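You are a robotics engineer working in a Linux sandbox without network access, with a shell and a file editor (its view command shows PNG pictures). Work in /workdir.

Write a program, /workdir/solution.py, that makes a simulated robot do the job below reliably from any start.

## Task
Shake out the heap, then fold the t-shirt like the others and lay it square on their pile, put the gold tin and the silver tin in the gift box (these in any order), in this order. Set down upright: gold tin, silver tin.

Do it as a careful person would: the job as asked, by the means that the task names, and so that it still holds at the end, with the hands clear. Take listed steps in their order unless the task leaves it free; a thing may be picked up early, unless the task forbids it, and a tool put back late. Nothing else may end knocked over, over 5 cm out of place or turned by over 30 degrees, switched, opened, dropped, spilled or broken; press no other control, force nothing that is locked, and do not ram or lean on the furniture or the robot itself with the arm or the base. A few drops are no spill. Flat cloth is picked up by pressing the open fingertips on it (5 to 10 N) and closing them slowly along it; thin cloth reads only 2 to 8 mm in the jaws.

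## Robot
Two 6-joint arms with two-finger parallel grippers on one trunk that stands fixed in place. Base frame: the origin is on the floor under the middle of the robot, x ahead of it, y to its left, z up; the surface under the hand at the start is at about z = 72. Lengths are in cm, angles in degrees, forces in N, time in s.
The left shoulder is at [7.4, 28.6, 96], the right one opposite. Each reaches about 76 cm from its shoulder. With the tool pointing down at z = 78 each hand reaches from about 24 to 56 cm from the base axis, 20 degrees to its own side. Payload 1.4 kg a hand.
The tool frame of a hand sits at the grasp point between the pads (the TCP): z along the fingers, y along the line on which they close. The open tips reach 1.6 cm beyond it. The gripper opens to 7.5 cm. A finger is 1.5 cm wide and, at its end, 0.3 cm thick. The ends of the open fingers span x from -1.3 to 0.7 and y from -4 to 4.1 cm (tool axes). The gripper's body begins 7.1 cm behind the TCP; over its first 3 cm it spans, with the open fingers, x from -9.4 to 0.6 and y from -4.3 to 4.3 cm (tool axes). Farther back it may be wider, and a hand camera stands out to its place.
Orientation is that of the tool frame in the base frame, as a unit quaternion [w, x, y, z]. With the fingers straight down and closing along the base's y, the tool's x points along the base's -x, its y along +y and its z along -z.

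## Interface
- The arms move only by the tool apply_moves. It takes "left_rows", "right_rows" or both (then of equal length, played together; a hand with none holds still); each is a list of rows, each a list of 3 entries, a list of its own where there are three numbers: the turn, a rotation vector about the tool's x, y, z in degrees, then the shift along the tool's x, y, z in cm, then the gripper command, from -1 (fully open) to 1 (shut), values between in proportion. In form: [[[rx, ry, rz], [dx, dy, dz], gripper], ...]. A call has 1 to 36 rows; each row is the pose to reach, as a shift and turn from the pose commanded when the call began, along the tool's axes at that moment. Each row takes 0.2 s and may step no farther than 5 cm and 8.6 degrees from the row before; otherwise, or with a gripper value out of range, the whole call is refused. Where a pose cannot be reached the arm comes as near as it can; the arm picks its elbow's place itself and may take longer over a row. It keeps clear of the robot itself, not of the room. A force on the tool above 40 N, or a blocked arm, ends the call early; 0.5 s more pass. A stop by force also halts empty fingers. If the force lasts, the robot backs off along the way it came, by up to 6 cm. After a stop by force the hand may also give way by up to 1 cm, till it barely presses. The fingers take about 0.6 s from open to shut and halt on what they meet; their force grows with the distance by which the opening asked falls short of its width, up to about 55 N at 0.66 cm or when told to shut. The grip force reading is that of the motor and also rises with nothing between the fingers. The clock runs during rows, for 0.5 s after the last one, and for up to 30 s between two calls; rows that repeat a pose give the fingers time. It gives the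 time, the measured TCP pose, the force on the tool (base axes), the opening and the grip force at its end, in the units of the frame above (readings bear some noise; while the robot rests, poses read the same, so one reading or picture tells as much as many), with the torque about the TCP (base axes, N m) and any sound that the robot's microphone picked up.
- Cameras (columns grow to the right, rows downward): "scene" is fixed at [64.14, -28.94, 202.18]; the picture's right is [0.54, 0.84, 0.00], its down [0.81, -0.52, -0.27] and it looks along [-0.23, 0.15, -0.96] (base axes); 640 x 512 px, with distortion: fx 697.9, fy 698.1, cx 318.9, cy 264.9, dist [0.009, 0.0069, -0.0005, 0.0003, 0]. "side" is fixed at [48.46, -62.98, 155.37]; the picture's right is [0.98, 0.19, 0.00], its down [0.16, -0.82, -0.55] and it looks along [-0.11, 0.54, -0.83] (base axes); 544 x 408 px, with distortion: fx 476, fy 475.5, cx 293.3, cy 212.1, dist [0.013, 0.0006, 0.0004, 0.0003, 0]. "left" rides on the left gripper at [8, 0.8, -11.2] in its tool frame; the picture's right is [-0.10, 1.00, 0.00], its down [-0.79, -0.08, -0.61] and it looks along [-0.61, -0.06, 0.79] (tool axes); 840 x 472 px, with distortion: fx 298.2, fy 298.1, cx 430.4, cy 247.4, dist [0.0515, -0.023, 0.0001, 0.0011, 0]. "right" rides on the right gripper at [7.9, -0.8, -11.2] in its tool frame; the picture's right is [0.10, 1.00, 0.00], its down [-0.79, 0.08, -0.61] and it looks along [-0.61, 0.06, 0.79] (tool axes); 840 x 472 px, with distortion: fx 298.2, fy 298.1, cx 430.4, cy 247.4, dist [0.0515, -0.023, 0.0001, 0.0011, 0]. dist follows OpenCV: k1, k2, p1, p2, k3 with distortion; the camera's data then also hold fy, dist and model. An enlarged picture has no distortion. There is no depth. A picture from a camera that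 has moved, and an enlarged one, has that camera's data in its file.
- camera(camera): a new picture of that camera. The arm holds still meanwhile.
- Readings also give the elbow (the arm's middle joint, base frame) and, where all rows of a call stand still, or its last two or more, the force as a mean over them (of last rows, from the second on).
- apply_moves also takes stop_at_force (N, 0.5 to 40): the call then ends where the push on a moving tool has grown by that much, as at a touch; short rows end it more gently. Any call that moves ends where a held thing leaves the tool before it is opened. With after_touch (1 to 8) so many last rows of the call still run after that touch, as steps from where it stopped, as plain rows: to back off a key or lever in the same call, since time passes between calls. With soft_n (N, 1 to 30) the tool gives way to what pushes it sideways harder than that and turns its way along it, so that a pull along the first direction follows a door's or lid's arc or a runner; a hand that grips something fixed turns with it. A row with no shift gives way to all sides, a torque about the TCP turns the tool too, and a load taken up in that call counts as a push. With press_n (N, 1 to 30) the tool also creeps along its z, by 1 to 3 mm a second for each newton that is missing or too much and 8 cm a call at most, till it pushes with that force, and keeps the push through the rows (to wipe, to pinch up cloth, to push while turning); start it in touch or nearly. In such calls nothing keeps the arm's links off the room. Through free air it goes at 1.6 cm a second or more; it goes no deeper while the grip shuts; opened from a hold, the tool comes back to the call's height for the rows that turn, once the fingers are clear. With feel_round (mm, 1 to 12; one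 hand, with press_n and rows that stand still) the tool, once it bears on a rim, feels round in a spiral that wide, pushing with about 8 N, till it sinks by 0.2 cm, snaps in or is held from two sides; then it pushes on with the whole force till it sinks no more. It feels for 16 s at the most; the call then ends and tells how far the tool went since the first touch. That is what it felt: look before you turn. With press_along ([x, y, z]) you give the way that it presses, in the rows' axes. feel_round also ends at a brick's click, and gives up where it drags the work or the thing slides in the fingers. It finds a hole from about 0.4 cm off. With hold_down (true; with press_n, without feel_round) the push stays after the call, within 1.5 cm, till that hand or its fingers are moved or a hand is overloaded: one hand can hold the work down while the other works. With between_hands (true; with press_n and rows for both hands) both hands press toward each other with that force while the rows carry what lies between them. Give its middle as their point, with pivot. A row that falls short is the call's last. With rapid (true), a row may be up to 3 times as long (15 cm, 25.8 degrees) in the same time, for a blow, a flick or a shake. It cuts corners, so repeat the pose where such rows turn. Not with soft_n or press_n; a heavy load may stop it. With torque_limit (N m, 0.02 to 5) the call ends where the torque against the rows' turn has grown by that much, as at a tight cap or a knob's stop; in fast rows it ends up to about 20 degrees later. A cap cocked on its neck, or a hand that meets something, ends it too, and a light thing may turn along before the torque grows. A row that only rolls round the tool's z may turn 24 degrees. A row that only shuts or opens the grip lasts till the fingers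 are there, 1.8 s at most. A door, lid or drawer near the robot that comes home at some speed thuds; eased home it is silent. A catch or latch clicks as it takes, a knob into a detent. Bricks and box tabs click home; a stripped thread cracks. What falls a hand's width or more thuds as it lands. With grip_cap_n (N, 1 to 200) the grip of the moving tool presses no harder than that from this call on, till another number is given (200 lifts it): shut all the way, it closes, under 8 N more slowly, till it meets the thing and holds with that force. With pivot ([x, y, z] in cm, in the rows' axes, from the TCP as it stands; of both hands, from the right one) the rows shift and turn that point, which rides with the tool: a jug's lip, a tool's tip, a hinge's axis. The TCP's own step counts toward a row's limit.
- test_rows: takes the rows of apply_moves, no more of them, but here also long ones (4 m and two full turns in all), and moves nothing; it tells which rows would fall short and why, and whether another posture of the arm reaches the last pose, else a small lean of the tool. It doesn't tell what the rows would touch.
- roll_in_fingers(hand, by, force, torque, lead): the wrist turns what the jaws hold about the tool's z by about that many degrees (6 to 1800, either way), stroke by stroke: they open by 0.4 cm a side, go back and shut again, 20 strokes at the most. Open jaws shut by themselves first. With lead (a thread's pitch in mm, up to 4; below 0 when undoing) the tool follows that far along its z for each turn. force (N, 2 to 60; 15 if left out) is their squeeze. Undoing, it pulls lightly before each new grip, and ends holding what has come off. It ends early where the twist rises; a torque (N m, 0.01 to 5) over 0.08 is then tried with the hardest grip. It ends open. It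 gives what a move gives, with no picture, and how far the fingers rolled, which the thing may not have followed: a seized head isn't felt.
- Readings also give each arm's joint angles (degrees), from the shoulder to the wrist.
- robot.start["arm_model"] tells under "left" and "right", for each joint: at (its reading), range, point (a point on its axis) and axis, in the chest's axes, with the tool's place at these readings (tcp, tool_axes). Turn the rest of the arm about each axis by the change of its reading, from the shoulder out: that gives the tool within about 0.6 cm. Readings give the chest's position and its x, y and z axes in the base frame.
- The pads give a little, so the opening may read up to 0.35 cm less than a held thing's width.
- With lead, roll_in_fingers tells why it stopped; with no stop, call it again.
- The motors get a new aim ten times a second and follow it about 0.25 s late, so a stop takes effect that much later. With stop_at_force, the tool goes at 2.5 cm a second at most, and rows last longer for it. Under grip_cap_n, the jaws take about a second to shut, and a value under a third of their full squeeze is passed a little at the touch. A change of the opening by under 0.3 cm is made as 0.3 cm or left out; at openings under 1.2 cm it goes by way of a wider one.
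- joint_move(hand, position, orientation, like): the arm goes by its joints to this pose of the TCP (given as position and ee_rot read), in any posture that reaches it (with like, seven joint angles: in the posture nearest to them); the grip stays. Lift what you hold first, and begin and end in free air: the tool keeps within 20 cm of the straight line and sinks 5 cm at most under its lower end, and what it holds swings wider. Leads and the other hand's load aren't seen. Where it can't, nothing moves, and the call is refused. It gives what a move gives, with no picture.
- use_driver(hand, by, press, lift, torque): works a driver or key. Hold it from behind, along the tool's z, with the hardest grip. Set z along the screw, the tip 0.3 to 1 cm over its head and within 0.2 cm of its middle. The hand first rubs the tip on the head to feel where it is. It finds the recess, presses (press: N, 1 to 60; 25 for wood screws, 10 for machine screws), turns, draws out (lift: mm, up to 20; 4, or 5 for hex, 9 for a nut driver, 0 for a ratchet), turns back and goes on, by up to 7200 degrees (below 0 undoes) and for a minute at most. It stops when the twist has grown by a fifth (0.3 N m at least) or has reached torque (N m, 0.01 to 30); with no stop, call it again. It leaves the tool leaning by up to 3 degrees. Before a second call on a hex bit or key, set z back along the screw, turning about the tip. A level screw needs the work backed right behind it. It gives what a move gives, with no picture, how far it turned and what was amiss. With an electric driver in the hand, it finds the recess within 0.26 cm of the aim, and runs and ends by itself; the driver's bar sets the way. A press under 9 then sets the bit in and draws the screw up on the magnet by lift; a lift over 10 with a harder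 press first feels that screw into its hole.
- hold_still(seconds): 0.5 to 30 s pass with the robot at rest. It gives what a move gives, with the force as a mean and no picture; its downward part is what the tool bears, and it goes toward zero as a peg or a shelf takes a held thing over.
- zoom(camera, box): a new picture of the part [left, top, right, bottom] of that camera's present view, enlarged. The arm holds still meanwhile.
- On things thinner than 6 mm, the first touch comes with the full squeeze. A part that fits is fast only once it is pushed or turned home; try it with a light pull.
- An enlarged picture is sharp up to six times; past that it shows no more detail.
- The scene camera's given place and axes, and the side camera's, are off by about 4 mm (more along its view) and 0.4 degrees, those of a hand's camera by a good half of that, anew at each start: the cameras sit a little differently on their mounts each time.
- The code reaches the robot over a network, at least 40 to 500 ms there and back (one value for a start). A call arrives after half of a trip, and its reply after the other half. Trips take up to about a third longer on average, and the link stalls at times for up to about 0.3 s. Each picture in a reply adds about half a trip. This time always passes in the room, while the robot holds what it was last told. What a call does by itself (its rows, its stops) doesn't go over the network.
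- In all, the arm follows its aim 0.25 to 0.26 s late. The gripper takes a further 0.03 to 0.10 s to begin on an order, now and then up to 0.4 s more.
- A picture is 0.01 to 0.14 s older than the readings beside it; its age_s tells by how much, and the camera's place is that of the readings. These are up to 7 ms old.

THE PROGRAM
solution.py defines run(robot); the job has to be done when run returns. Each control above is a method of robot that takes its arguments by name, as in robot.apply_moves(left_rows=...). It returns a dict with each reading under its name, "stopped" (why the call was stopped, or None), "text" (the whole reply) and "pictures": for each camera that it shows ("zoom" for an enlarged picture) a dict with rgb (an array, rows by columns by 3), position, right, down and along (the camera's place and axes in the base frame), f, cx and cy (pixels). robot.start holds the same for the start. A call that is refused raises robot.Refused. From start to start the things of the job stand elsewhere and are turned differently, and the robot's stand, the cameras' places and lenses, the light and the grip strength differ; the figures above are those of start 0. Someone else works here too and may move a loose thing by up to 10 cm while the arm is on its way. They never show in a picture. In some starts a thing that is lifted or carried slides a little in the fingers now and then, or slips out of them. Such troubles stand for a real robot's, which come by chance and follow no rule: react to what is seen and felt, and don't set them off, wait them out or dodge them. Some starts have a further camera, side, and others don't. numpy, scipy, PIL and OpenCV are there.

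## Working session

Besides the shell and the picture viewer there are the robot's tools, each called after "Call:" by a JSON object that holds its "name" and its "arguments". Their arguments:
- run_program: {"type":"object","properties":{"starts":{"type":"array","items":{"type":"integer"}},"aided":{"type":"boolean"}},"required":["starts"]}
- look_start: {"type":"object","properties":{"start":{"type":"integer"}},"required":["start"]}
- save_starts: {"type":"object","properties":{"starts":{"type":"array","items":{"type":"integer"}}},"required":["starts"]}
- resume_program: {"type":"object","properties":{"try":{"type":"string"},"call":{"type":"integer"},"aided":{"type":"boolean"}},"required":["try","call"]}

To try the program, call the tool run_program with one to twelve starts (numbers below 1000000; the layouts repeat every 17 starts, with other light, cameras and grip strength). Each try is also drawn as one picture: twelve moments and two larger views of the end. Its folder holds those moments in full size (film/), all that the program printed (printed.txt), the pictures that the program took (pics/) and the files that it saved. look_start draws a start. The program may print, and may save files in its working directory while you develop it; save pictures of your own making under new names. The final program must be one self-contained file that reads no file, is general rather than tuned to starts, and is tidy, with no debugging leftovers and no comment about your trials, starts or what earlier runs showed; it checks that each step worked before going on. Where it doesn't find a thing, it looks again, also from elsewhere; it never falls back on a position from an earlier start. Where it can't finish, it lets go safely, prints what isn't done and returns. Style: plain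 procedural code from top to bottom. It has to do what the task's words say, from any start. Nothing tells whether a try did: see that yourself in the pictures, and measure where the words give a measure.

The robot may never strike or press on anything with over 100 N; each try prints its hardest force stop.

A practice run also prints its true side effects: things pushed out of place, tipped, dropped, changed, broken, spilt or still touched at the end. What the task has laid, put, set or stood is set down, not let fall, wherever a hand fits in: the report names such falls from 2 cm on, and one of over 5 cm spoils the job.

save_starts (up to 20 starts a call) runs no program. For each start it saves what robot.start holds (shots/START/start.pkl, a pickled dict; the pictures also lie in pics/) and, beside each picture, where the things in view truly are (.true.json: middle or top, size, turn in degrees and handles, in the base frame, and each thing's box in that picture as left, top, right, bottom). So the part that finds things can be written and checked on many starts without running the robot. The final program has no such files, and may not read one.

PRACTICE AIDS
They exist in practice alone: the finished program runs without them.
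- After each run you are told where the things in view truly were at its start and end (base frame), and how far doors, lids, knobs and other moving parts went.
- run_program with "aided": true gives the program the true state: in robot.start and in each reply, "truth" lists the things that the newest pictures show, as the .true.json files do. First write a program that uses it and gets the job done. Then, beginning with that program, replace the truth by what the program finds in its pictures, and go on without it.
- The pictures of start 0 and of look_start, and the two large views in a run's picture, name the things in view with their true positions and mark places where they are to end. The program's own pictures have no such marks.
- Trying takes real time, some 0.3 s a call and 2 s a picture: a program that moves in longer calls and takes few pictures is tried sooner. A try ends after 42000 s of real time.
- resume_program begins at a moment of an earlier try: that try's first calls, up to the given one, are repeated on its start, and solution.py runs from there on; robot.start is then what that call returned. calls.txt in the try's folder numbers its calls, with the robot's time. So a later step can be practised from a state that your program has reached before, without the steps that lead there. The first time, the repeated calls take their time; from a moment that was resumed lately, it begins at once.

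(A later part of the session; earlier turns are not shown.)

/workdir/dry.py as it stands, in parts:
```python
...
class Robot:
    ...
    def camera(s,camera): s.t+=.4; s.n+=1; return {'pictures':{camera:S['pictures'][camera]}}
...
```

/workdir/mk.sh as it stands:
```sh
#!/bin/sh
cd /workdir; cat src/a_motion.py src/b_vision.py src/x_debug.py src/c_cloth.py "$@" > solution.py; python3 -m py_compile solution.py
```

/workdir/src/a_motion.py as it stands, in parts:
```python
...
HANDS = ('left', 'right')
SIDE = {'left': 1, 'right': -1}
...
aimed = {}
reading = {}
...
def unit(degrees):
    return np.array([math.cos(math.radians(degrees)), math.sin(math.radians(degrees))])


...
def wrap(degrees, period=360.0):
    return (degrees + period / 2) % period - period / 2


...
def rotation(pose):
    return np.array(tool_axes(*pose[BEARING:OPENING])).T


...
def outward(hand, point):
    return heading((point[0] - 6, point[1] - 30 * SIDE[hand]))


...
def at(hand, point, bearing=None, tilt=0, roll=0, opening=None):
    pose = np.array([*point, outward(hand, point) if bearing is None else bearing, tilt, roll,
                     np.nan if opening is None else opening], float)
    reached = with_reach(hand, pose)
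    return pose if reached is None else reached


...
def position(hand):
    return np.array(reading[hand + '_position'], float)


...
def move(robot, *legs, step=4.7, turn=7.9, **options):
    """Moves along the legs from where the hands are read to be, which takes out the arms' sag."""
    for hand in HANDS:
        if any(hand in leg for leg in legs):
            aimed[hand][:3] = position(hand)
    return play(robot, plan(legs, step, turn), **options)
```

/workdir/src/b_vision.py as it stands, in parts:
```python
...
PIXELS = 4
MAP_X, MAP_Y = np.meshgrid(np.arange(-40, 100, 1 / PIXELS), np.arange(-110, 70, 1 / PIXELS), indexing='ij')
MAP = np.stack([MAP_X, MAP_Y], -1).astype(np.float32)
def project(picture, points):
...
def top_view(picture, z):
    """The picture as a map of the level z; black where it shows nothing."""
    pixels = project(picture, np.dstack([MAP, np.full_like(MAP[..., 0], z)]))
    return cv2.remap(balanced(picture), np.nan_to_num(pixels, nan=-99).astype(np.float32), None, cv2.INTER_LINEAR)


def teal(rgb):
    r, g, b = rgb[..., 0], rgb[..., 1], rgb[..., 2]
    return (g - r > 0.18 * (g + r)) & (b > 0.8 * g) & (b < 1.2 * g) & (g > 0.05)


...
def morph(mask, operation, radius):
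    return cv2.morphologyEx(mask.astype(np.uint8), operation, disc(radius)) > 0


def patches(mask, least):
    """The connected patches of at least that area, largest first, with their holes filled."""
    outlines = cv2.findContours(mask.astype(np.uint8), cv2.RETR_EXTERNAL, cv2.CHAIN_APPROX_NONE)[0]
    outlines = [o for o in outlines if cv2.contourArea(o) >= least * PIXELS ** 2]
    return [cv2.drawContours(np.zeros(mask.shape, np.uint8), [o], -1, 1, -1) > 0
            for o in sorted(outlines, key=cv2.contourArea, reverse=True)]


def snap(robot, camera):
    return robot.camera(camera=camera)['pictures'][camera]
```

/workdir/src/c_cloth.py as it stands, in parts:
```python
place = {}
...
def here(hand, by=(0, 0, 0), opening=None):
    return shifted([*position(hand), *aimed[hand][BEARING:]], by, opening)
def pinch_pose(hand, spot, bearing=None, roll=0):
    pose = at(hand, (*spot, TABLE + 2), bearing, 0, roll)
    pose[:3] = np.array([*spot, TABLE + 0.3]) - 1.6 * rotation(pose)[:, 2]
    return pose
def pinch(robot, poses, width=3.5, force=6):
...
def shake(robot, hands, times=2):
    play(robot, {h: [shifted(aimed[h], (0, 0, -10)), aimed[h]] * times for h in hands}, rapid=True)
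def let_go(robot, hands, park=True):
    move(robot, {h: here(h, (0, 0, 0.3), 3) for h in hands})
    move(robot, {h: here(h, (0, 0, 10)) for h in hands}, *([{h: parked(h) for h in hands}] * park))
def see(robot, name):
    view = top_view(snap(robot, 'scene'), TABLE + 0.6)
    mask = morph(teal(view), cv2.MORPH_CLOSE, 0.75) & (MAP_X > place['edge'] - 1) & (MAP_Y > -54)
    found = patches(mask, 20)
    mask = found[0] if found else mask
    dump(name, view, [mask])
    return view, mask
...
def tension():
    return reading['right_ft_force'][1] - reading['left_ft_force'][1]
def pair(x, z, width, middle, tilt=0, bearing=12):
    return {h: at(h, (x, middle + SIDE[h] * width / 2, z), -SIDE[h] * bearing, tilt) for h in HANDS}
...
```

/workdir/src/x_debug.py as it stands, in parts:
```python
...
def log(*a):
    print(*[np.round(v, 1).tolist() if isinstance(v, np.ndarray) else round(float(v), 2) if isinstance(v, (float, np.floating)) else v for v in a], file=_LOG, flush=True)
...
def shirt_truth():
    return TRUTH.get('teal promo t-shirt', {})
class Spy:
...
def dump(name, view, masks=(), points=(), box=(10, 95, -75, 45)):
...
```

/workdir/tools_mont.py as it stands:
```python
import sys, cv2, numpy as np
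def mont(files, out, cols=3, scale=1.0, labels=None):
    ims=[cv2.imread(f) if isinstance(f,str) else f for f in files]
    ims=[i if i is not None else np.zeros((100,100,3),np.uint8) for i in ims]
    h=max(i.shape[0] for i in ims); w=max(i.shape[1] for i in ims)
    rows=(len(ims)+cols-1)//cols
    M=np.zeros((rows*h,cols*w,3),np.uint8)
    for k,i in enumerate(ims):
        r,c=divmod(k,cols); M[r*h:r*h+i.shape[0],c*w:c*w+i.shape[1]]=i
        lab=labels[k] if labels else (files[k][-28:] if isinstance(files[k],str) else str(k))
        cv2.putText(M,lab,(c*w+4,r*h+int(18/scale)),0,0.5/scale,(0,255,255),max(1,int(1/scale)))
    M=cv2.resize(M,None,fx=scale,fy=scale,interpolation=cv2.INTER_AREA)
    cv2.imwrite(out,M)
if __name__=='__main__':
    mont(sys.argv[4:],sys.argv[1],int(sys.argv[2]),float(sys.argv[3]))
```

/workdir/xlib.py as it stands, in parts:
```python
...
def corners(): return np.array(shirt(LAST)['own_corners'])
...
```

View /workdir/tmp/m.png

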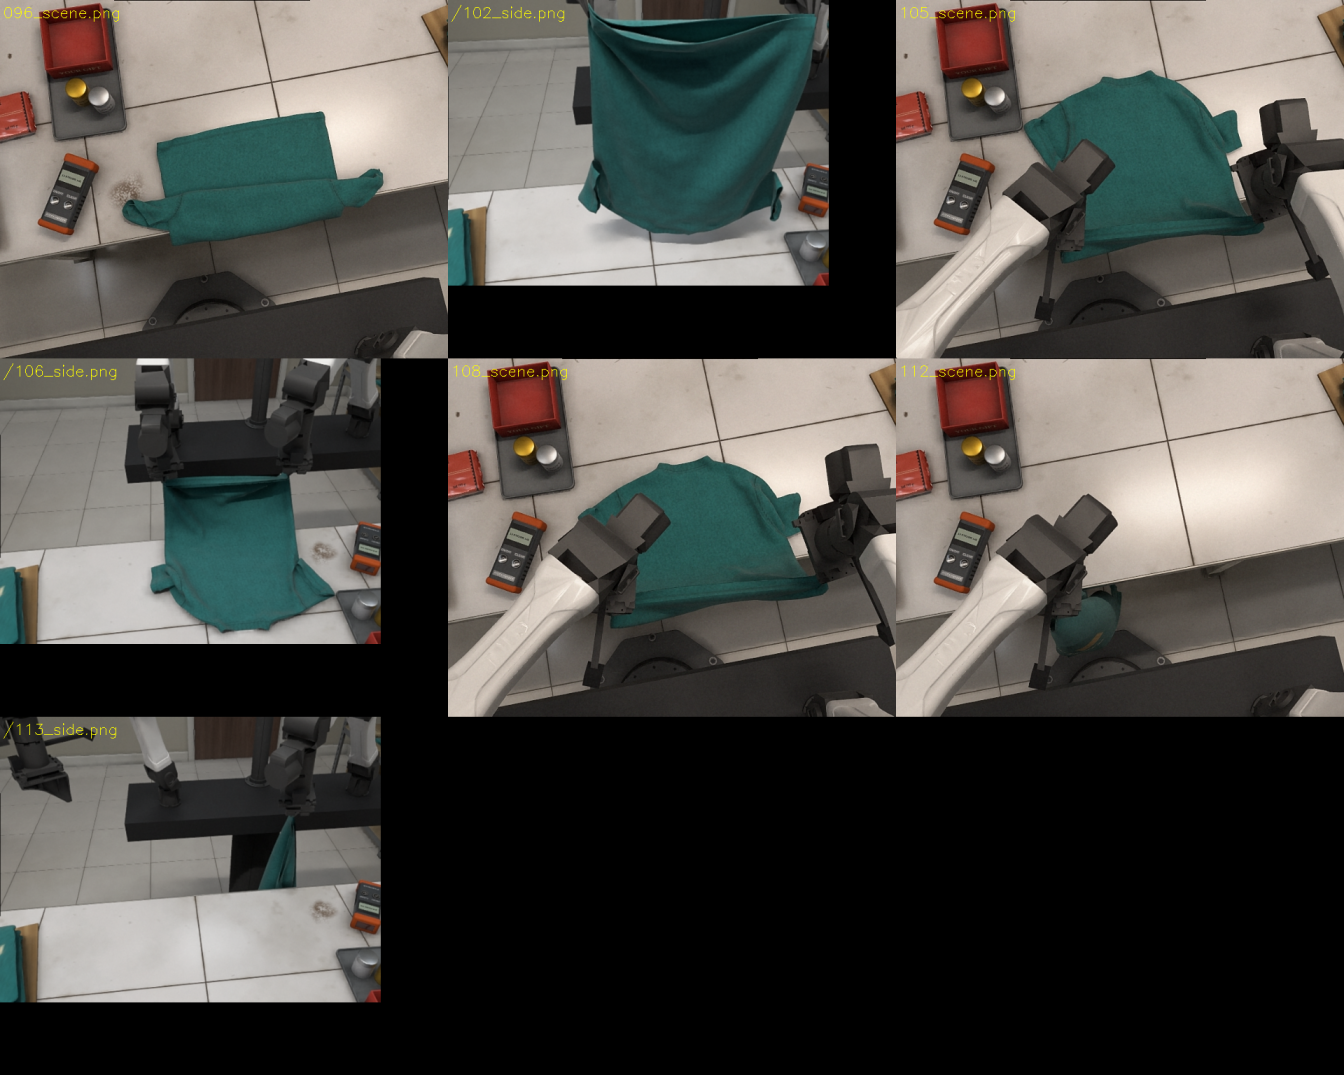

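```bash
cd /workdir; tail -22 runs/013_start11/calls.txt | cut -c1-150; grep -n "" runs/008_start11/calls.txt | sed -n '1,4p;88,96p' | cut -c1-150
```

```text
68 129.2 s camera
69 131.3 s apply_moves
70 135.0 s apply_moves
71 137.1 s apply_moves
72 137.9 s apply_moves
73 141.1 s apply_moves
74 141.2 s camera
75 145.0 s apply_moves
76 153.7 s apply_moves
77 156.9 s apply_moves
78 159.1 s apply_moves
79 159.3 s camera
80 163.5 s apply_moves
81 163.6 s camera
82 163.9 s camera
83 165.0 s apply_moves
84 165.2 s camera
85 167.0 s apply_moves
86 168.3 s apply_moves
87 171.4 s apply_moves
88 171.6 s camera
89 171.8 s camera
1:1 2.4 s apply_moves
2:2 2.5 s camera
3:3 2.8 s camera
4:4 7.0 s apply_moves
```

```bash
cd /workdir; cat > src/e10.py <<'E'


def apart(): return float(np.linalg.norm(position('left') - position('right')))
def run(robot):
    robot = Spy(robot); reading.update(robot.start); place['edge'] = 33
    aimed['left'] = np.array([28, -1.2, 90, -12, 0, 0, 0.]); aimed['right'] = np.array([28, -32.8, 90, 12, 0, 0, 0.])
    middle = -17
    move(robot, pair(36, 86, 31, middle), pair(41, 77, 30, middle))
    let_go(robot, ['right'])
    move(robot, {'left': at('left', (38, 6, 82), -30)})
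    view, mask = see(robot, 'top'); snap(robot, 'side')
    neck = shirt_truth()['neck']
    band = mask & (np.abs(MAP_Y - neck[1] - 11) < 1)
    spot = np.array([MAP_X[band].max() - 1.7, neck[1] + 11]); log('spot', spot)
    if not pinch(robot, {'right': pinch_pose('right', spot)}, 3): return
    width = 40
    move(robot, {h: here(h, (0, 0, 10)) for h in HANDS}, pair(50, 120, width - 2, middle))
    move(robot, pair(50, 122, width, middle)); log('tension', tension(), apart())
    shake(robot, HANDS)
    snap(robot, 'side')
    move(robot, pair(62, 118, width, middle), {**pair(62, 118, width, middle), 'rows': 2}, pair(33, 84, width, middle), step=4)
    see(robot, 'side'); snap(robot, 'side')
    print(shirt_truth().get('lies_open'))
E
./mk.sh src/e10.py
cat > pm.py <<'E'
import sys,glob
from tools_mont import mont
fs=sorted(glob.glob(f'runs/{sys.argv[1]}_start*/pics/*.png'))
if len(sys.argv)>4: fs=eval('fs['+sys.argv[4]+']')
mont(fs,'tmp/m.png',int(sys.argv[2]),float(sys.argv[3]),[f.split('/')[-1][:-4] for f in fs]); print(len(fs))
E
```

```text
(no output)
```

Call:
{"name": "resume_program", "arguments": {"try": "013_start11", "call": 82, "aided": true}}

```text
start 11: the program ran to its end; ended at 195 s after 15 calls; force stops 0; side effects: promo tee is still touched; picture: runs/014_start11/film.png
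truly, at the start (base frame, cm): teal promo t-shirt middle [56.3, -47.1, 75.6], its own corners (two of the hem, then the upper outer ends) [[55.9, -54.5, 72.3], [54.2, -45.9, 74.0], [66.4, -45.6, 72.1], [48.6, -52.5, 72.1]], the middle of its top edge [61.1, -37.8, 72.3], 17% lying open; gold tin middle [42.8, -5.8, 75.3], turned -90.0 degrees; gift box top [56.3, -9.4, 72.8], turned -90.0 degrees; silver tin middle [42.8, -13.2, 75.3], turned -90.0 degrees; barcode reader clear key middle [41.6, 18.8, 76.3], slid to -0.0 (shut 0.0, open 0.2); barcode reader power key middle [43.0, 21.2, 76.3], slid to -0.0 (shut 0.0, open 0.2); barcode reader middle [44.0, 19.0, 74.2], turned -30.0 degrees; gift tray middle [50.3, -9.5, 72.5], turned -90.0 degrees; gift box middle [56.3, -9.4, 74.9], turned -90.0 degrees
truly, at the end (base frame, cm): teal promo t-shirt middle [38.8, -19.7, 75.5], its own corners (two of the hem, then the upper outer ends) [[47.9, 4.0, 72.2], [34.6, 4.8, 81.9], [37.1, -27.5, 72.6], [53.9, -35.1, 72.7]], the middle of its top edge [34.2, -42.4, 75.2], 54% lying open; gold tin middle [63.8, 13.8, 75.3], turned -94.0 degrees; gift box top [74.9, 13.0, 72.8], turned -92.0 degrees; silver tin middle [61.4, 9.6, 75.3], turned -91.0 degrees; barcode reader clear key middle [41.6, 18.8, 76.3], slid to -0.0 (shut 0.0, open 0.2); barcode reader middle [44.0, 19.0, 74.2], turned -30.0 degrees; barcode reader power key middle [43.0, 21.2, 76.3], slid to -0.0 (shut 0.0, open 0.2); gift tray middle [69.0, 13.1, 72.5], turned -92.0 degrees; strawberry wafer pack middle [62.0, 33.5, 73.1], turned -86.0 degrees; gift box middle [74.9, 13.0, 74.9], turned -92.0 degrees; folded teal t-shirt middle [56.9, -73.0, 75.7], turned -76.0 degrees; folded teal t-shirt middle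 [56.3, -74.2, 77.8], turned -77.0 degrees
truly, parts that move: barcode reader clear key slides from 0 (shut) to 2 (open) mm: -0 at the start, -0 to -0 on the way, -0 at the end; barcode reader power key slides from 0 (shut) to 2 (open) mm: -0 at the start, -0 to -0 on the way, -0 at the end
0.54
```

```bash
cd /workdir; cut -c1-240 runs/014_start11/log.txt; python3 pm.py 014 3 0.7
```

```text
1  t=165.6 real 12 n 5  l [41.0, -2.0, 77.0] b-12 t0 err[-0.9, 0.6, -0.3] 0deg F[-1.1, 0.2, 0.3] w0.26 | r [41.0, -32.0, 77.0] b12 t0 err[-0.5, -0.0, 0.0] 2deg F[-1.4, -0.5, 0.6] w0.29
2 let_go t=166.5 real 18 n 1  r [40.5, -32.0, 77.3] b12 t0 err[0.1, -0.2, -0.3] 1deg F[-1.6, -0.9, 0.5] w2.99
3 let_go t=169.6 real 53 n 12  r [22.0, -54.0, 100.0] b-56 t0 err[0.3, -0.0, 0.0] 1deg F[-0.6, 1.9, -1.6] w2.99
4  t=170.8 real 66 n 3  l [38.0, 6.0, 82.0] b-30 t0 err[0.1, 0.3, -0.9] 2deg F[1.7, -2.4, -1.1] w0.26
5 see camera scene [[40, -25, 73], [39, 7, 79], [56, 3, 74], [44, -37, 73]] neck [60.8, -15.9, 72.2] open 0.61
6  camera side
spot [59.8, -4.9]
7 pinch t=175.2 real 110 n 16  r [59.1, -5.2, 77.7] b25 t28 err[-0.1, -0.0, 1.4] 1deg F[0.1, 0.5, 0.8] w2.99
8 pinch t=183.8 real 214 n 13  r [59.1, -5.2, 75.7] b25 t28 err[0.3, 0.1, -1.7] 1deg F[0.2, -0.3, 2.2] w0.36
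9  t=187.3 real 254 n 14  l [50.0, 2.0, 120.0] b-12 t64 err[0.0, -0.7, 0.3] 1deg F[-1.5, 0.9, -2.9] w0.26 | r [50.0, -36.0, 120.0] b12 t54 err[-0.6, 0.1, 0.4] 1deg F[-1.8, 1.0, -3.1] w0.36
10  t=188.1 real 263 n 1  l [50.0, 3.0, 122.0] b-12 t68 err[-0.0, -0.9, -0.4] 2deg F[1.3, -2.0, 2.1] w0.26 | r [50.0, -37.0, 122.0] b12 t58 err[-0.1, 0.1, -0.4] 1deg F[0.2, 0.6, 0.8] w0.39
tension 2.6 38.99
11 shake t=189.9 real 283 n 4  l [50.0, 3.0, 122.0] b-12 t68 err[0.5, -0.7, 1.2] 1deg F[-0.1, -0.2, 0.1] w0.26 | r [50.0, -37.0, 122.0] b12 t58 err[-0.2, -0.3, 0.1] 1deg F[-1.6, 1.3, -0.8] w0.39
12  camera side
13  t=194.4 real 332 n 18  l [33.0, 3.0, 84.0] b-12 t0 err[0.4, 0.7, -0.3] 2deg F[0.3, -1.3, 0.1] w0.26 | r [33.0, -37.0, 84.0] b12 t0 err[0.7, 0.5, 0.2] 2deg F[0.1, 1.6, 0.9] w0.39
14 see camera scene [[48, 4, 72], [35, 5, 82], [37, -28, 73], [54, -35, 73]] neck [34.2, -42.4, 75.2] open 0.54
15  camera side
6
```

View /workdir/tmp/m.png

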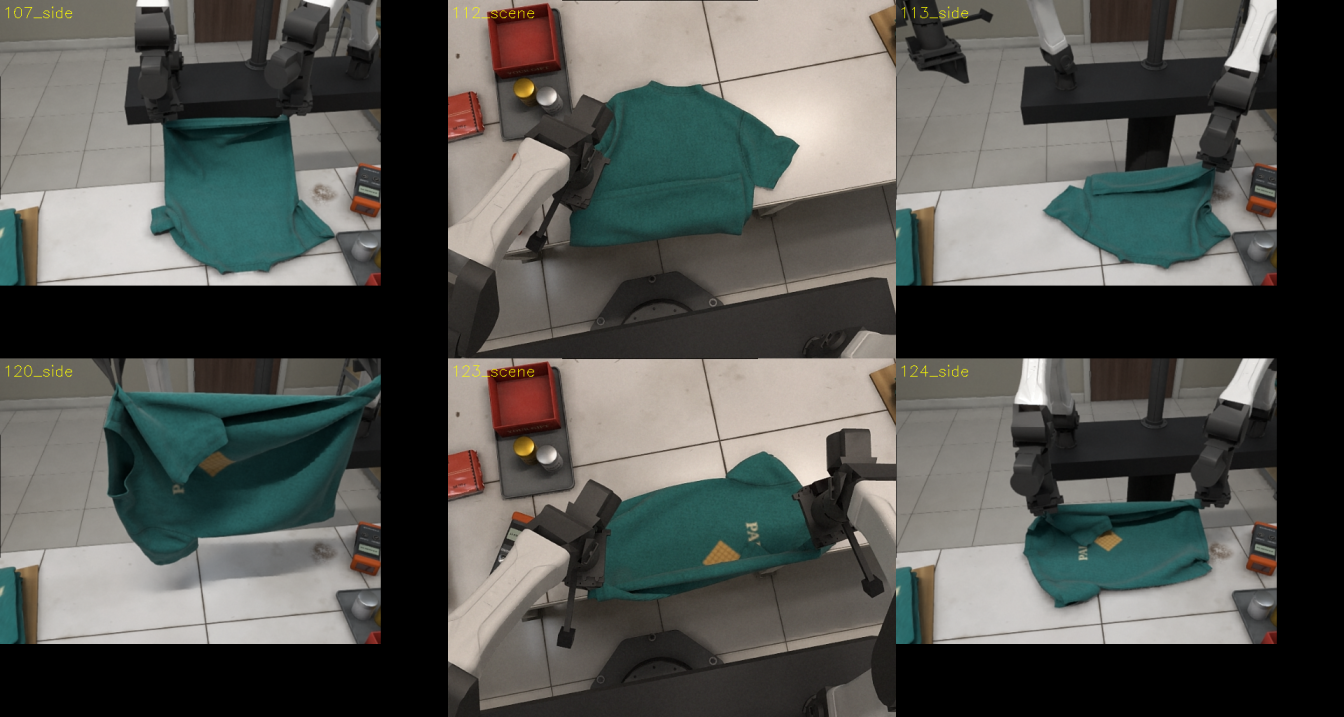

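```bash
cd /workdir; cat tl.py | head -40; cat > dev.py <<'E'
import os,json,glob,sys
import numpy as np, cv2
from PIL import Image
exec(open('/workdir/src/a_motion.py').read()); exec(open('/workdir/src/b_vision.py').read())
def load(f):
    p=json.load(open(f[:-4]+'.json')); p['rgb']=np.array(Image.open(f).convert('RGB')); return p
def fine(p,z,box,k=12):
    X_,Y_=np.meshgrid(np.arange(box[1],box[0],-1/k),np.arange(box[3],box[2],-1/k),indexing='ij')
    px=project(p,np.dstack([X_,Y_,np.full_like(X_,z)]))
    im=cv2.remap(p['rgb'],np.nan_to_num(px,nan=-99).astype(np.float32),None,cv2.INTER_CUBIC)[:,:,::-1].copy()
    for x in range(int(np.ceil(box[0]/5))*5,box[1],5):
        r=int((box[1]-x)*k); im[r,::4]=(0,0,255); cv2.putText(im,str(x),(0,r),0,0.4,(0,0,255))
    for y in range(int(np.ceil(box[2]/5))*5,box[3],5):
        c=min(int((box[3]-y)*k),im.shape[1]-1); im[::4,c]=(0,0,255); cv2.putText(im,str(y),(c,10),0,0.4,(0,0,255))
    return im
E
python3 - <<'E'
from dev import *
a=fine(load('runs/014_start11/pics/112_scene.png'),72.4,(28,68,-50,12),14)
b=fine(load('runs/013_start11/pics/105_scene.png'),72.4,(28,68,-50,12),14)
cv2.imwrite('tmp/m.png',np.vstack([a,b]))
E
cat runs/014_start11/pics/112_scene.json | cut -c1-600; ls runs/014_start11/pics
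```

```text
import numpy as np, cv2, json, pickle
def loadpic(path):
    p=json.load(open(path.replace('.png','.json')))
    for k in ('position','right','down','along'): p[k]=np.array(p[k],float)
    p['rgb']=cv2.imread(path)[:,:,::-1].copy()
    return p
def project(p,P):
    d=np.asarray(P,float)-p['position']
    z=d@p['along']; z=np.where(z<1e-3,np.nan,z)
    x=d@p['right']/z; y=d@p['down']/z
    if p.get('dist') is not None:
        k1,k2,p1,p2,k3=p['dist']
        r2=x*x+y*y
        s=1+k1*r2+k2*r2*r2+k3*r2**3
        x,y=x*s+2*p1*x*y+p2*(r2+2*x*x),y*s+p1*(r2+2*y*y)+2*p2*x*y
        x=np.where(r2>3.2,np.nan,x)
    return np.stack([p['cx']+p['f']*x,p['cy']+p.get('fy',p['f'])*y],-1)
def bird(p,x0=-10,x1=100,y0=-115,y1=65,s=4,z=72):
    xs=np.arange(x1,x0,-1/s); ys=np.arange(y1,y0,-1/s)
    X,Y=np.meshgrid(xs,ys,indexing='ij')
    uv=np.nan_to_num(project(p,np.stack([X,Y,np.full_like(X,z)],-1)),nan=-1e4).astype(np.float32)
    return cv2.remap(p['rgb'],uv[...,0],uv[...,1],cv2.INTER_LINEAR)
def grid(im,x1=100,y1=65,s=4,step=10):
    im=np.ascontiguousarray(im)
    h,w=im.shape[:2]
    for x in range(-100,200,step):
        r=int((x1-x)*s)
        if 0<=r<h:
            cv2.line(im,(0,r),(6,r),(255,255,0),1); cv2.putText(im,str(x),(7,r+4),0,0.35,(255,255,0),1)
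            for y in range(-200,200,step):
                c=int((y1-y)*s)
                if 0<=c<w: im[r,c]=(255,0,0); cv2.circle(im,(c,r),1,(255,0,0),-1)
    for y in range(-200,200,step):
        c=int((y1-y)*s)
        if 0<=c<w: cv2.putText(im,str(y),(c-10,h-4),0,0.35,(255,255,0),1)
    return im
{"position": [25.26, -9.34, 169.0], "right": [-0.183, -0.9831, 0.0], "down": [-0.9704, 0.1806, -0.1603], "along": [0.1576, -0.0293, -0.9871], "f": 695.9, "cx": 318.9, "cy": 264.9, "fy": 696.1, "dist": [0.009, 0.0069, -0.0005, 0.0003, 0], "model": "radial", "age_s": 0.022}
107_side.json
107_side.png
112_scene.json
112_scene.png
113_side.json
113_side.png
120_side.json
120_side.png
123_scene.json
123_scene.png
124_side.json
124_side.png
```

View /workdir/tmp/m.png

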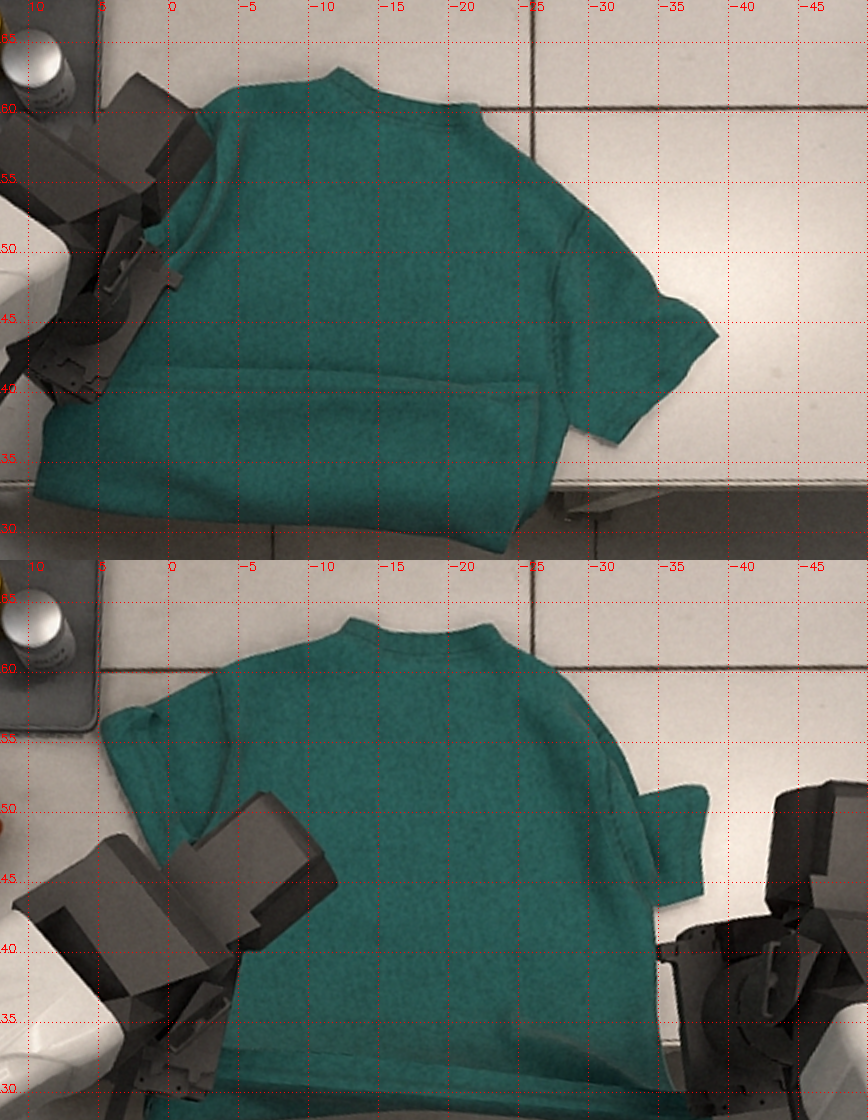

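```bash
cd /workdir
cat > src/b2_fit.py <<'E'


# The flat shirt: across from its middle line, and down from the collar.
HALF_OUTLINE = [(0, 0.9), (3.3, 0.7), (5.1, 0), (6, 1.2), (14, 4.6), (26, 11.6), (21, 20.9), (17.3, 20.5), (17.3, 45.3)]
OUTLINE = np.array(HALF_OUTLINE + [(-u, v) for u, v in HALF_OUTLINE[:0:-1]])


def along_outline(corners, step):
    """Evenly spaced points of a closed outline and the direction in which each faces outward."""
    closed = np.vstack([corners, corners[:1]]).astype(float)
    run = np.concatenate([[0], np.cumsum(np.linalg.norm(np.diff(closed, axis=0), axis=1))])
    stations = np.arange(0, run[-1], step)
    points, before, after = (np.stack([np.interp((stations + d) % run[-1], run, c) for c in closed.T], 1)
                             for d in (0, -0.8, 0.8))
    sense = np.sign(np.sum(closed[:-1, 0] * closed[1:, 1] - closed[1:, 0] * closed[:-1, 1]))
    ahead = after - before
    return points, np.degrees(np.arctan2(-sense * ahead[:, 0], sense * ahead[:, 1]))


def sample(image, points):
    index = np.round((np.asarray(points) - MAP[0, 0]) * PIXELS).astype(int)
    return image[np.clip(index[..., 0], 0, image.shape[0] - 1), np.clip(index[..., 1], 0, image.shape[1] - 1)]


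def outline_of(mask):
    outline = max(cv2.findContours(mask.astype(np.uint8), cv2.RETR_EXTERNAL, cv2.CHAIN_APPROX_NONE)[0], key=len)
    return MAP[outline[:, 0, 1], outline[:, 0, 0]]


def turned(points, degrees):
    c, s = unit(degrees)
    return np.asarray(points, float) @ np.array([[c, s], [-s, c]])


def directions(degrees):
    return np.stack([np.cos(np.radians(degrees)), np.sin(np.radians(degrees))], -1)


def arm_shadow(picture, z):
    """The part of the map that the arms hide from this camera."""
    shadow = np.zeros(MAP_X.shape, np.uint8)
    eye = np.array(picture['position'])
    for hand in HANDS:
        axes = rotation(aimed[hand])
        wrist = position(hand) - 4.4 * axes[:, 0] - 16.6 * axes[:, 2]
        chain = [(6, 30 * SIDE[hand], 96), reading[hand + '_elbow'], wrist + (0, 0, 5), wrist]
        for point in np.vstack([np.linspace(a, b, 10) for a, b in zip(chain, chain[1:])]):
            scale = (eye[2] - z) / max(eye[2] - point[2], 10)
            row, column = (eye[:2] + (point[:2] - eye[:2]) * scale - MAP[0, 0]) * PIXELS
            cv2.circle(shadow, (int(column), int(row)), int(5.5 * scale * PIXELS), 1, -1)
    return shadow > 0


def fit_shirt(cloth, bare, flat_from):
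    """Lays the flat outline on the part of the cloth beyond x = flat_from."""
    edge, facing = along_outline(outline_of(cloth), 0.7)
    trusted = (sample(bare, edge + 1.2 * directions(facing)) | sample(bare, edge + 2.2 * directions(facing)))
    trusted &= edge[:, 0] > flat_from
    edge, facing = edge[trusted], facing[trusted]
    if len(edge) < 20:
        return None
    model, model_facing = along_outline(OUTLINE, 0.7)
    grid = np.stack(np.meshgrid(np.arange(-26, 27), np.arange(0, 46)), -1).reshape(-1, 2)
    inside = grid[[cv2.pointPolygonTest(np.float32(OUTLINE), (float(u), float(v)), True) > 0.8 for u, v in grid]]
    differences = facing[:, None] - model_facing

    def judged(angle, origin):
        for reach in (2.5, 2, 1.5, 1.2, 1.2):
            placed = turned(model, angle) + origin
            distances = np.linalg.norm(edge[:, None] - placed, axis=2) + 99 * (abs(wrap(differences - angle)) > 35)
            nearest, distance = distances.argmin(1), distances.min(1)
            near = distance < reach
            normal, offset = directions(model_facing[nearest[near]] + angle), edge[near] - placed[nearest[near]]
            pivot = edge.mean(0)
            lever = placed[nearest[near]] - pivot
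            rows = np.column_stack([normal, lever[:, 0] * normal[:, 1] - lever[:, 1] * normal[:, 0]])
            change = np.linalg.solve(rows.T @ rows + np.diag([1, 1, 100]), rows.T @ np.sum(normal * offset, 1))
            angle += math.degrees(change[2])
            origin = pivot + turned(origin - pivot, math.degrees(change[2])) + change[:2]
        body = turned(inside, angle) + origin
        missing = np.sum(sample(bare, body) & (body[:, 0] > flat_from))
        matched = 0.7 * np.sum(np.exp(-0.5 * (distance / 1.2) ** 2))
        return {'angle': angle, 'origin': origin, 'score': matched - 0.15 * missing, 'missing': missing,
                'share': np.mean(distance < 1.6), 'seen': model[nearest[distance < 1.6]]}

    guesses = []
    for angle in range(0, 360, 5):
        i, j = np.nonzero(abs(wrap(differences - angle)) < 20)
        votes = edge[i] - turned(model[j], angle) + (60, 150)
        tally = np.histogram2d(*votes.T, bins=(200, 260), range=((0, 200), (0, 260)))[0]
        tally = cv2.GaussianBlur(tally.astype(np.float32), (0, 0), 1.2)
        best = np.unravel_index(tally.argmax(), tally.shape)
        guesses.append((tally.max(), angle, np.array(best) - (59.5, 149.5)))
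    peaks = [g for k, g in enumerate(guesses) if g[0] >= max(guesses[k - 1][0], guesses[(k + 1) % 72][0])]
    return max((judged(*g[1:]) for g in sorted(peaks, key=lambda g: -g[0])[:8]), key=lambda fit: fit['score'])
E
cat >> dev.py <<'E'
exec(open('/workdir/src/b2_fit.py').read())
def show(view,fit=None,masks=(),box=(20,80,-60,25),text=''):
    im=np.clip(view*215,0,255).astype(np.uint8)[:,:,::-1].copy()
    px=lambda p:(int((p[1]+110)*PIXELS),int((p[0]+40)*PIXELS))
    for m,c in zip(masks,((0,255,255),(255,0,255))):
        cv2.drawContours(im,cv2.findContours(m.astype(np.uint8),cv2.RETR_LIST,cv2.CHAIN_APPROX_NONE)[0],-1,c,1)
    if fit:
        P=turned(OUTLINE,fit['angle'])+fit['origin']
        cv2.polylines(im,[np.array([px(p) for p in P])],True,(0,0,255),1)
        for p in turned(fit['seen'],fit['angle'])+fit['origin']: cv2.circle(im,px(p),1,(0,255,0),-1)
        text+=' s%.0f m%d sh%.2f'%(fit['score'],fit['missing'],fit['share'])
    a,b=px((box[0],box[2])),px((box[1],box[3]))
    im=im[a[1]:b[1],a[0]:b[0]][::-1,::-1].copy()
    cv2.putText(im,text,(2,12),0,0.42,(255,0,0),1); return im
def tile(ims,cols,out='tmp/m.png',scale=1):
    while len(ims)%cols: ims.append(np.zeros_like(ims[0]))
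    im=np.vstack([np.hstack(ims[i:i+cols]) for i in range(0,len(ims),cols)])
    cv2.imwrite(out,cv2.resize(im,None,fx=scale,fy=scale,interpolation=cv2.INTER_AREA))
E
python3 - <<'E'
from dev import *
import time
fs=['runs/014_start11/pics/112_scene.png','runs/013_start11/pics/105_scene.png','runs/013_start11/pics/096_scene.png','runs/014_start11/pics/123_scene.png','runs/011_start11/pics/115_scene.png','runs/011_start11/pics/095_scene.png']
for s in (1,3,6,8,9,10,11,12,14,15):
    g=sorted(glob.glob(f'runs/008_start{s}/pics/*scene.png')); fs+=g[-2:-1]
ims=[]
for f in fs:
    p=load(f); v=top_view(p,72.5); m=morph(teal(v),cv2.MORPH_CLOSE,.75)&(MAP_Y>-54)
    P=patches(m,20)
    if not P: continue
    m=P[0]; bare=(v.min(2)>0.45)&~m; bare=morph(bare,cv2.MORPH_CLOSE,.5)&~m
    t=time.time(); fit=fit_shirt(m,bare,MAP_X[m].min()+7); dt=time.time()-t
    ims.append(show(v,fit,text=f.split('/')[1].replace('_start',':')+' %.1fs'%dt))
tile(ims,4)
E
```

```text
(no output)
```

View /workdir/tmp/m.png

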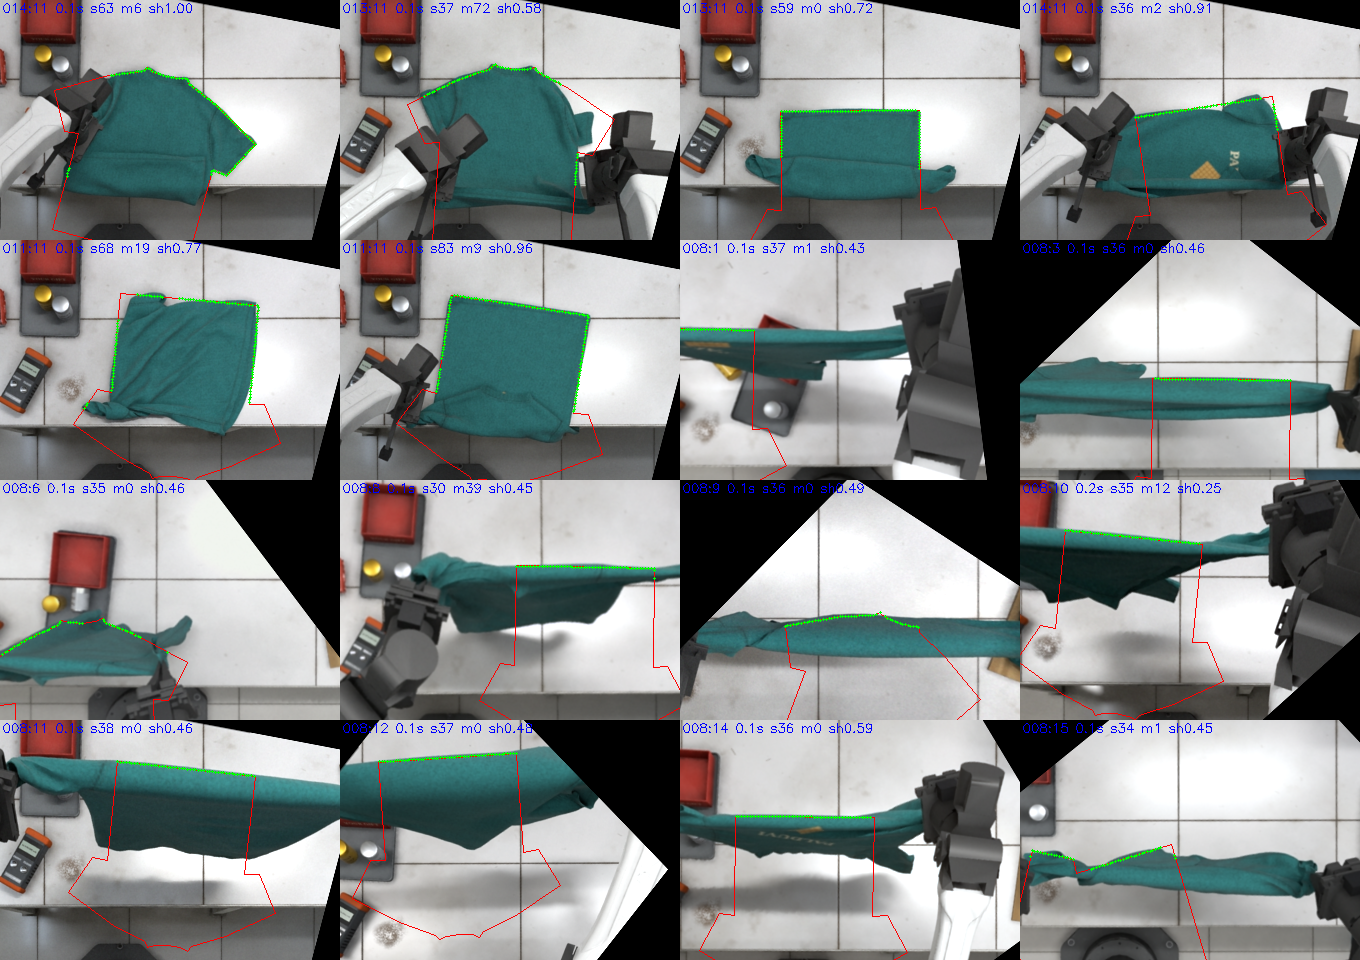

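```bash
cd /workdir; sed -i 's#src/b_vision.py src/x_debug.py#src/b_vision.py src/b2_fit.py src/x_debug.py#' mk.sh
python3 - <<'E'
s=open('src/b2_fit.py').read()
s=s.replace("def fit_shirt(cloth, bare, flat_from):","def fit_shirt(cloth, bare, flat_from, angles=range(0, 360, 5)):")
s=s.replace("for angle in range(0, 360, 5):\n        i, j","for angle in angles:\n        i, j")
s=s.replace("guesses[(k + 1) % 72][0]","guesses[(k + 1) % len(guesses)][0]")
open('src/b2_fit.py','w').write(s)
E
cat > src/e11.py <<'E'


def apart(): return float(np.linalg.norm(position('left') - position('right')))
def on_shirt(fit, u, v): return turned((u, v), fit['angle']) + fit['origin']
def inside_edge(mask, start, direction, inset):
    line = start + np.arange(-6, 8, 0.25)[:, None] * direction
    return line[np.nonzero(sample(mask, line))[0].max()] - inset * direction
def ridge(x, z, width, middle):
    return {h: at(h, (x, middle + SIDE[h] * width / 2, z), -SIDE[h] * 12, 0, -SIDE[h] * 78) for h in HANDS}
def run(robot):
    robot = Spy(robot); reading.update(robot.start); place['edge'] = 33
    aimed['left'] = np.array([50, 3, 122, -12, 68, 0, 0.]); aimed['right'] = np.array([50, -37, 122, 12, 58, 0, 0.])
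    middle = -17; width = 42
    move(robot, pair(63, 114, width, middle), {**pair(63, 114, width, middle), 'rows': 3})
    log('tension', tension(), apart())
    move(robot, pair(63, 111, width, middle), pair(37, 85, width, middle), pair(37, 77, width - 2, middle), step=4)
    let_go(robot, HANDS)
    view, mask = see(robot, 'side'); snap(robot, 'side')
    bare = morph((view.min(2) > 0.45) & ~mask, cv2.MORPH_CLOSE, .5) & ~mask
    fit = fit_shirt(mask, bare, 42, range(-25, 26, 5))
    down = turned((0, 1), fit['angle'])
    spots = {'right': inside_edge(mask, on_shirt(fit, 10.75, 3.2), -down, 1.6), 'left': inside_edge(mask, on_shirt(fit, 10.75, 45), down, 1.6)}
    log('fit', fit['angle'], fit['origin'], fit['score'], *spots.values())
    dump('fit', view, [mask], [*spots.values(), *(on_shirt(fit, *p) for p in OUTLINE)])
    if not pinch(robot, {h: pinch_pose(h, s, -90 * SIDE[h]) for h, s in spots.items()}, 2.6): return
    width = apart() + 0.5
    move(robot, {h: here(h, (-2, 0, 8)) for h in HANDS}, ridge(50, 114, width, middle))
    log('tension', tension(), apart())
    shake(robot, HANDS)
    snap(robot, 'side')
    a = 36; w = 21
    move(robot, ridge(a + 17, 72 + w + 17, width, middle), ridge(a, 72 + w, width, middle), step=2.5)
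    snap(robot, 'side')
    move(robot, ridge(a + w - 3, 76, width, middle), ridge(a + w, 75.5, width, middle), step=2.5)
    snap(robot, 'side')
    let_go(robot, HANDS)
    see(robot, 'strip'); snap(robot, 'side')
E
./mk.sh src/e11.py
```

```text
(no output)
```

Call:
{"name": "resume_program", "arguments": {"try": "014_start11", "call": 94, "aided": true}}

```text
start 11: the program ran to its end; ended at 228 s after 19 calls; force stops 0; side effects: none; picture: runs/015_start11/film.png
truly, at the start (base frame, cm): teal promo t-shirt middle [56.3, -47.1, 75.6], its own corners (two of the hem, then the upper outer ends) [[55.9, -54.5, 72.3], [54.2, -45.9, 74.0], [66.4, -45.6, 72.1], [48.6, -52.5, 72.1]], the middle of its top edge [61.1, -37.8, 72.3], 17% lying open; gold tin middle [42.8, -5.8, 75.3], turned -90.0 degrees; gift box top [56.3, -9.4, 72.8], turned -90.0 degrees; silver tin middle [42.8, -13.2, 75.3], turned -90.0 degrees; barcode reader clear key middle [41.6, 18.8, 76.3], slid to -0.0 (shut 0.0, open 0.2); barcode reader power key middle [43.0, 21.2, 76.3], slid to -0.0 (shut 0.0, open 0.2); barcode reader middle [44.0, 19.0, 74.2], turned -30.0 degrees; gift tray middle [50.3, -9.5, 72.5], turned -90.0 degrees; gift box middle [56.3, -9.4, 74.9], turned -90.0 degrees
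truly, at the end (base frame, cm): teal promo t-shirt middle [49.0, -19.8, 73.2], its own corners (two of the hem, then the upper outer ends) [[49.9, 5.9, 72.2], [55.0, 2.2, 72.2], [51.1, -31.0, 72.1], [46.9, -30.7, 72.9]], the middle of its top edge [47.2, -42.2, 73.0], 44% lying open; gold tin middle [64.2, 13.8, 75.3], turned -93.0 degrees; gift box top [75.3, 13.1, 72.8], turned -91.0 degrees; silver tin middle [61.8, 9.6, 75.3], turned -91.0 degrees; barcode reader power key middle [43.0, 21.2, 76.3], slid to -0.0 (shut 0.0, open 0.2); barcode reader clear key middle [41.6, 18.8, 76.3], slid to -0.0 (shut 0.0, open 0.2); barcode reader middle [44.0, 19.0, 74.2], turned -30.0 degrees; strawberry wafer pack middle [62.0, 33.5, 73.1], turned -86.0 degrees; folded teal t-shirt middle [56.3, -74.2, 77.8], turned -77.0 degrees
truly, parts that move: barcode reader clear key slides from 0 (shut) to 2 (open) mm: -0 at the start, -0 to -0 on the way, -0 at the end; barcode reader power key slides from 0 (shut) to 2 (open) mm: -0 at the start, -0 to -0 on the way, -0 at the end
```

```bash
cd /workdir; cut -c1-240 runs/015_start11/log.txt; python3 pm.py 015 3 0.7 1:
```

```text
1  t=192.2 real 16 n 7  l [63.0, 4.0, 114.0] b-12 t70 err[-0.7, -0.3, -1.2] 2deg F[-1.1, -0.5, -1.1] w0.26 | r [63.0, -38.0, 114.0] b12 t62 err[-0.3, 0.6, -0.1] 2deg F[-1.2, 1.3, -1.5] w0.39
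tension 1.8 41.06
2  t=195.6 real 49 n 14  l [37.0, 3.0, 77.0] b-12 t0 err[1.0, 1.2, 1.4] 1deg F[-1.1, -0.3, 1.0] w0.26 | r [37.0, -37.0, 77.0] b12 t0 err[0.8, 0.0, 0.9] 2deg F[-0.3, 0.7, 0.8] w0.36
3 let_go t=196.5 real 58 n 1  l [38.0, 4.2, 78.7] b-12 t0 err[-0.3, 0.3, -0.3] 0deg F[-0.2, 0.3, 0.3] w2.94 | r [37.8, -37.0, 78.2] b12 t0 err[-0.1, -0.3, -0.3] 1deg F[0.0, 0.2, -0.7] w2.96
4 let_go t=199.7 real 65 n 12  l [28.0, 40.0, 100.0] b24 t0 err[-0.6, -0.2, -0.1] 2deg F[0.8, 1.0, 0.1] w2.94 | r [22.0, -54.0, 100.0] b-56 t0 err[-0.2, -0.4, -0.2] 1deg F[0.2, 0.8, -0.3] w2.96
5 see camera scene [[55, 6, 72], [39, 5, 73], [42, -28, 73], [59, -32, 72]] neck [37.6, -42.1, 72.2] open 0.64
6  camera side
fit -3.49 [37.1, -43.6] 61.75 [48.1, -39.7] [50.7, 2.6]
7 pinch t=205.2 real 71 n 21  l [50.7, 2.9, 77.9] b-90 t12 err[0.6, 0.6, 0.5] 1deg F[-0.2, 0.0, 0.9] w2.65 | r [48.1, -39.7, 77.9] b90 t0 err[0.5, -0.1, 0.8] 1deg F[0.3, 0.5, 0.9] w2.68
8 pinch t=209.0 real 110 n 11  l [50.7, 2.9, 75.9] b-90 t12 err[-0.4, 0.0, -0.9] 2deg F[-2.9, 1.2, 0.8] w0.16 | r [48.1, -39.7, 75.9] b90 t0 err[-0.6, 0.4, -1.2] 1deg F[-1.2, -0.5, -0.3] w0.21
9  t=211.7 real 133 n 10  l [50.0, 4.4, 114.0] b-12 t46 err[0.4, -1.1, -0.1] 0deg F[-0.9, 1.7, -1.9] w0.13 | r [50.0, -38.4, 114.0] b12 t32 err[0.3, -0.5, -0.2] 2deg F[-1.9, 0.3, -2.3] w0.18
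tension -1.4 42.28
10 shake t=213.7 real 156 n 4  l [50.0, 4.4, 114.0] b-12 t46 err[0.5, -1.1, 0.8] 1deg F[-1.9, 1.5, -1.9] w0.13 | r [50.0, -38.4, 114.0] b12 t32 err[-0.1, -0.3, 0.6] 1deg F[-1.5, 0.3, -2.0] w0.18
11  camera side
12  t=217.2 real 188 n 13  l [36.0, 4.4, 93.0] b-12 t0 err[0.2, 0.5, -0.2] 1deg F[0.6, 0.5, 1.0] w0.13 | r [36.0, -38.4, 93.0] b12 t0 err[0.4, 0.1, -0.1] 1deg F[2.3, 0.3, 0.1] w0.18
13  camera side
14  t=220.6 real 223 n 12  l [57.0, 4.4, 75.5] b-12 t18 err[-1.5, 0.2, -0.3] 2deg F[-0.1, -2.1, 3.8] w0.13 | r [57.0, -38.4, 75.5] b12 t0 err[0.0, 0.1, 0.5] 1deg F[-1.4, -0.9, -0.5] w0.18
15  camera side
16 let_go t=222.1 real 238 n 1  l [55.4, 4.6, 75.5] b-12 t18 err[0.5, 0.1, -0.2] 1deg F[-0.7, 0.8, 0.5] w3.02 | r [57.0, -38.3, 76.3] b12 t0 err[-0.1, -0.0, -0.2] 1deg F[-1.5, 0.2, 0.1] w2.99
17 let_go t=227.2 real 247 n 22  l [28.0, 40.0, 100.0] b24 t0 err[0.5, -0.3, 0.3] 2deg F[0.6, -0.4, -0.5] w3.02 | r [22.0, -54.0, 100.0] b-56 t0 err[0.0, -0.3, -1.0] 2deg F[0.6, -0.4, -0.5] w2.99
18 see camera scene [[50, 6, 72], [55, 2, 72], [51, -31, 72], [47, -31, 73]] neck [47.2, -42.2, 73.0] open 0.44
19  camera side
7
```

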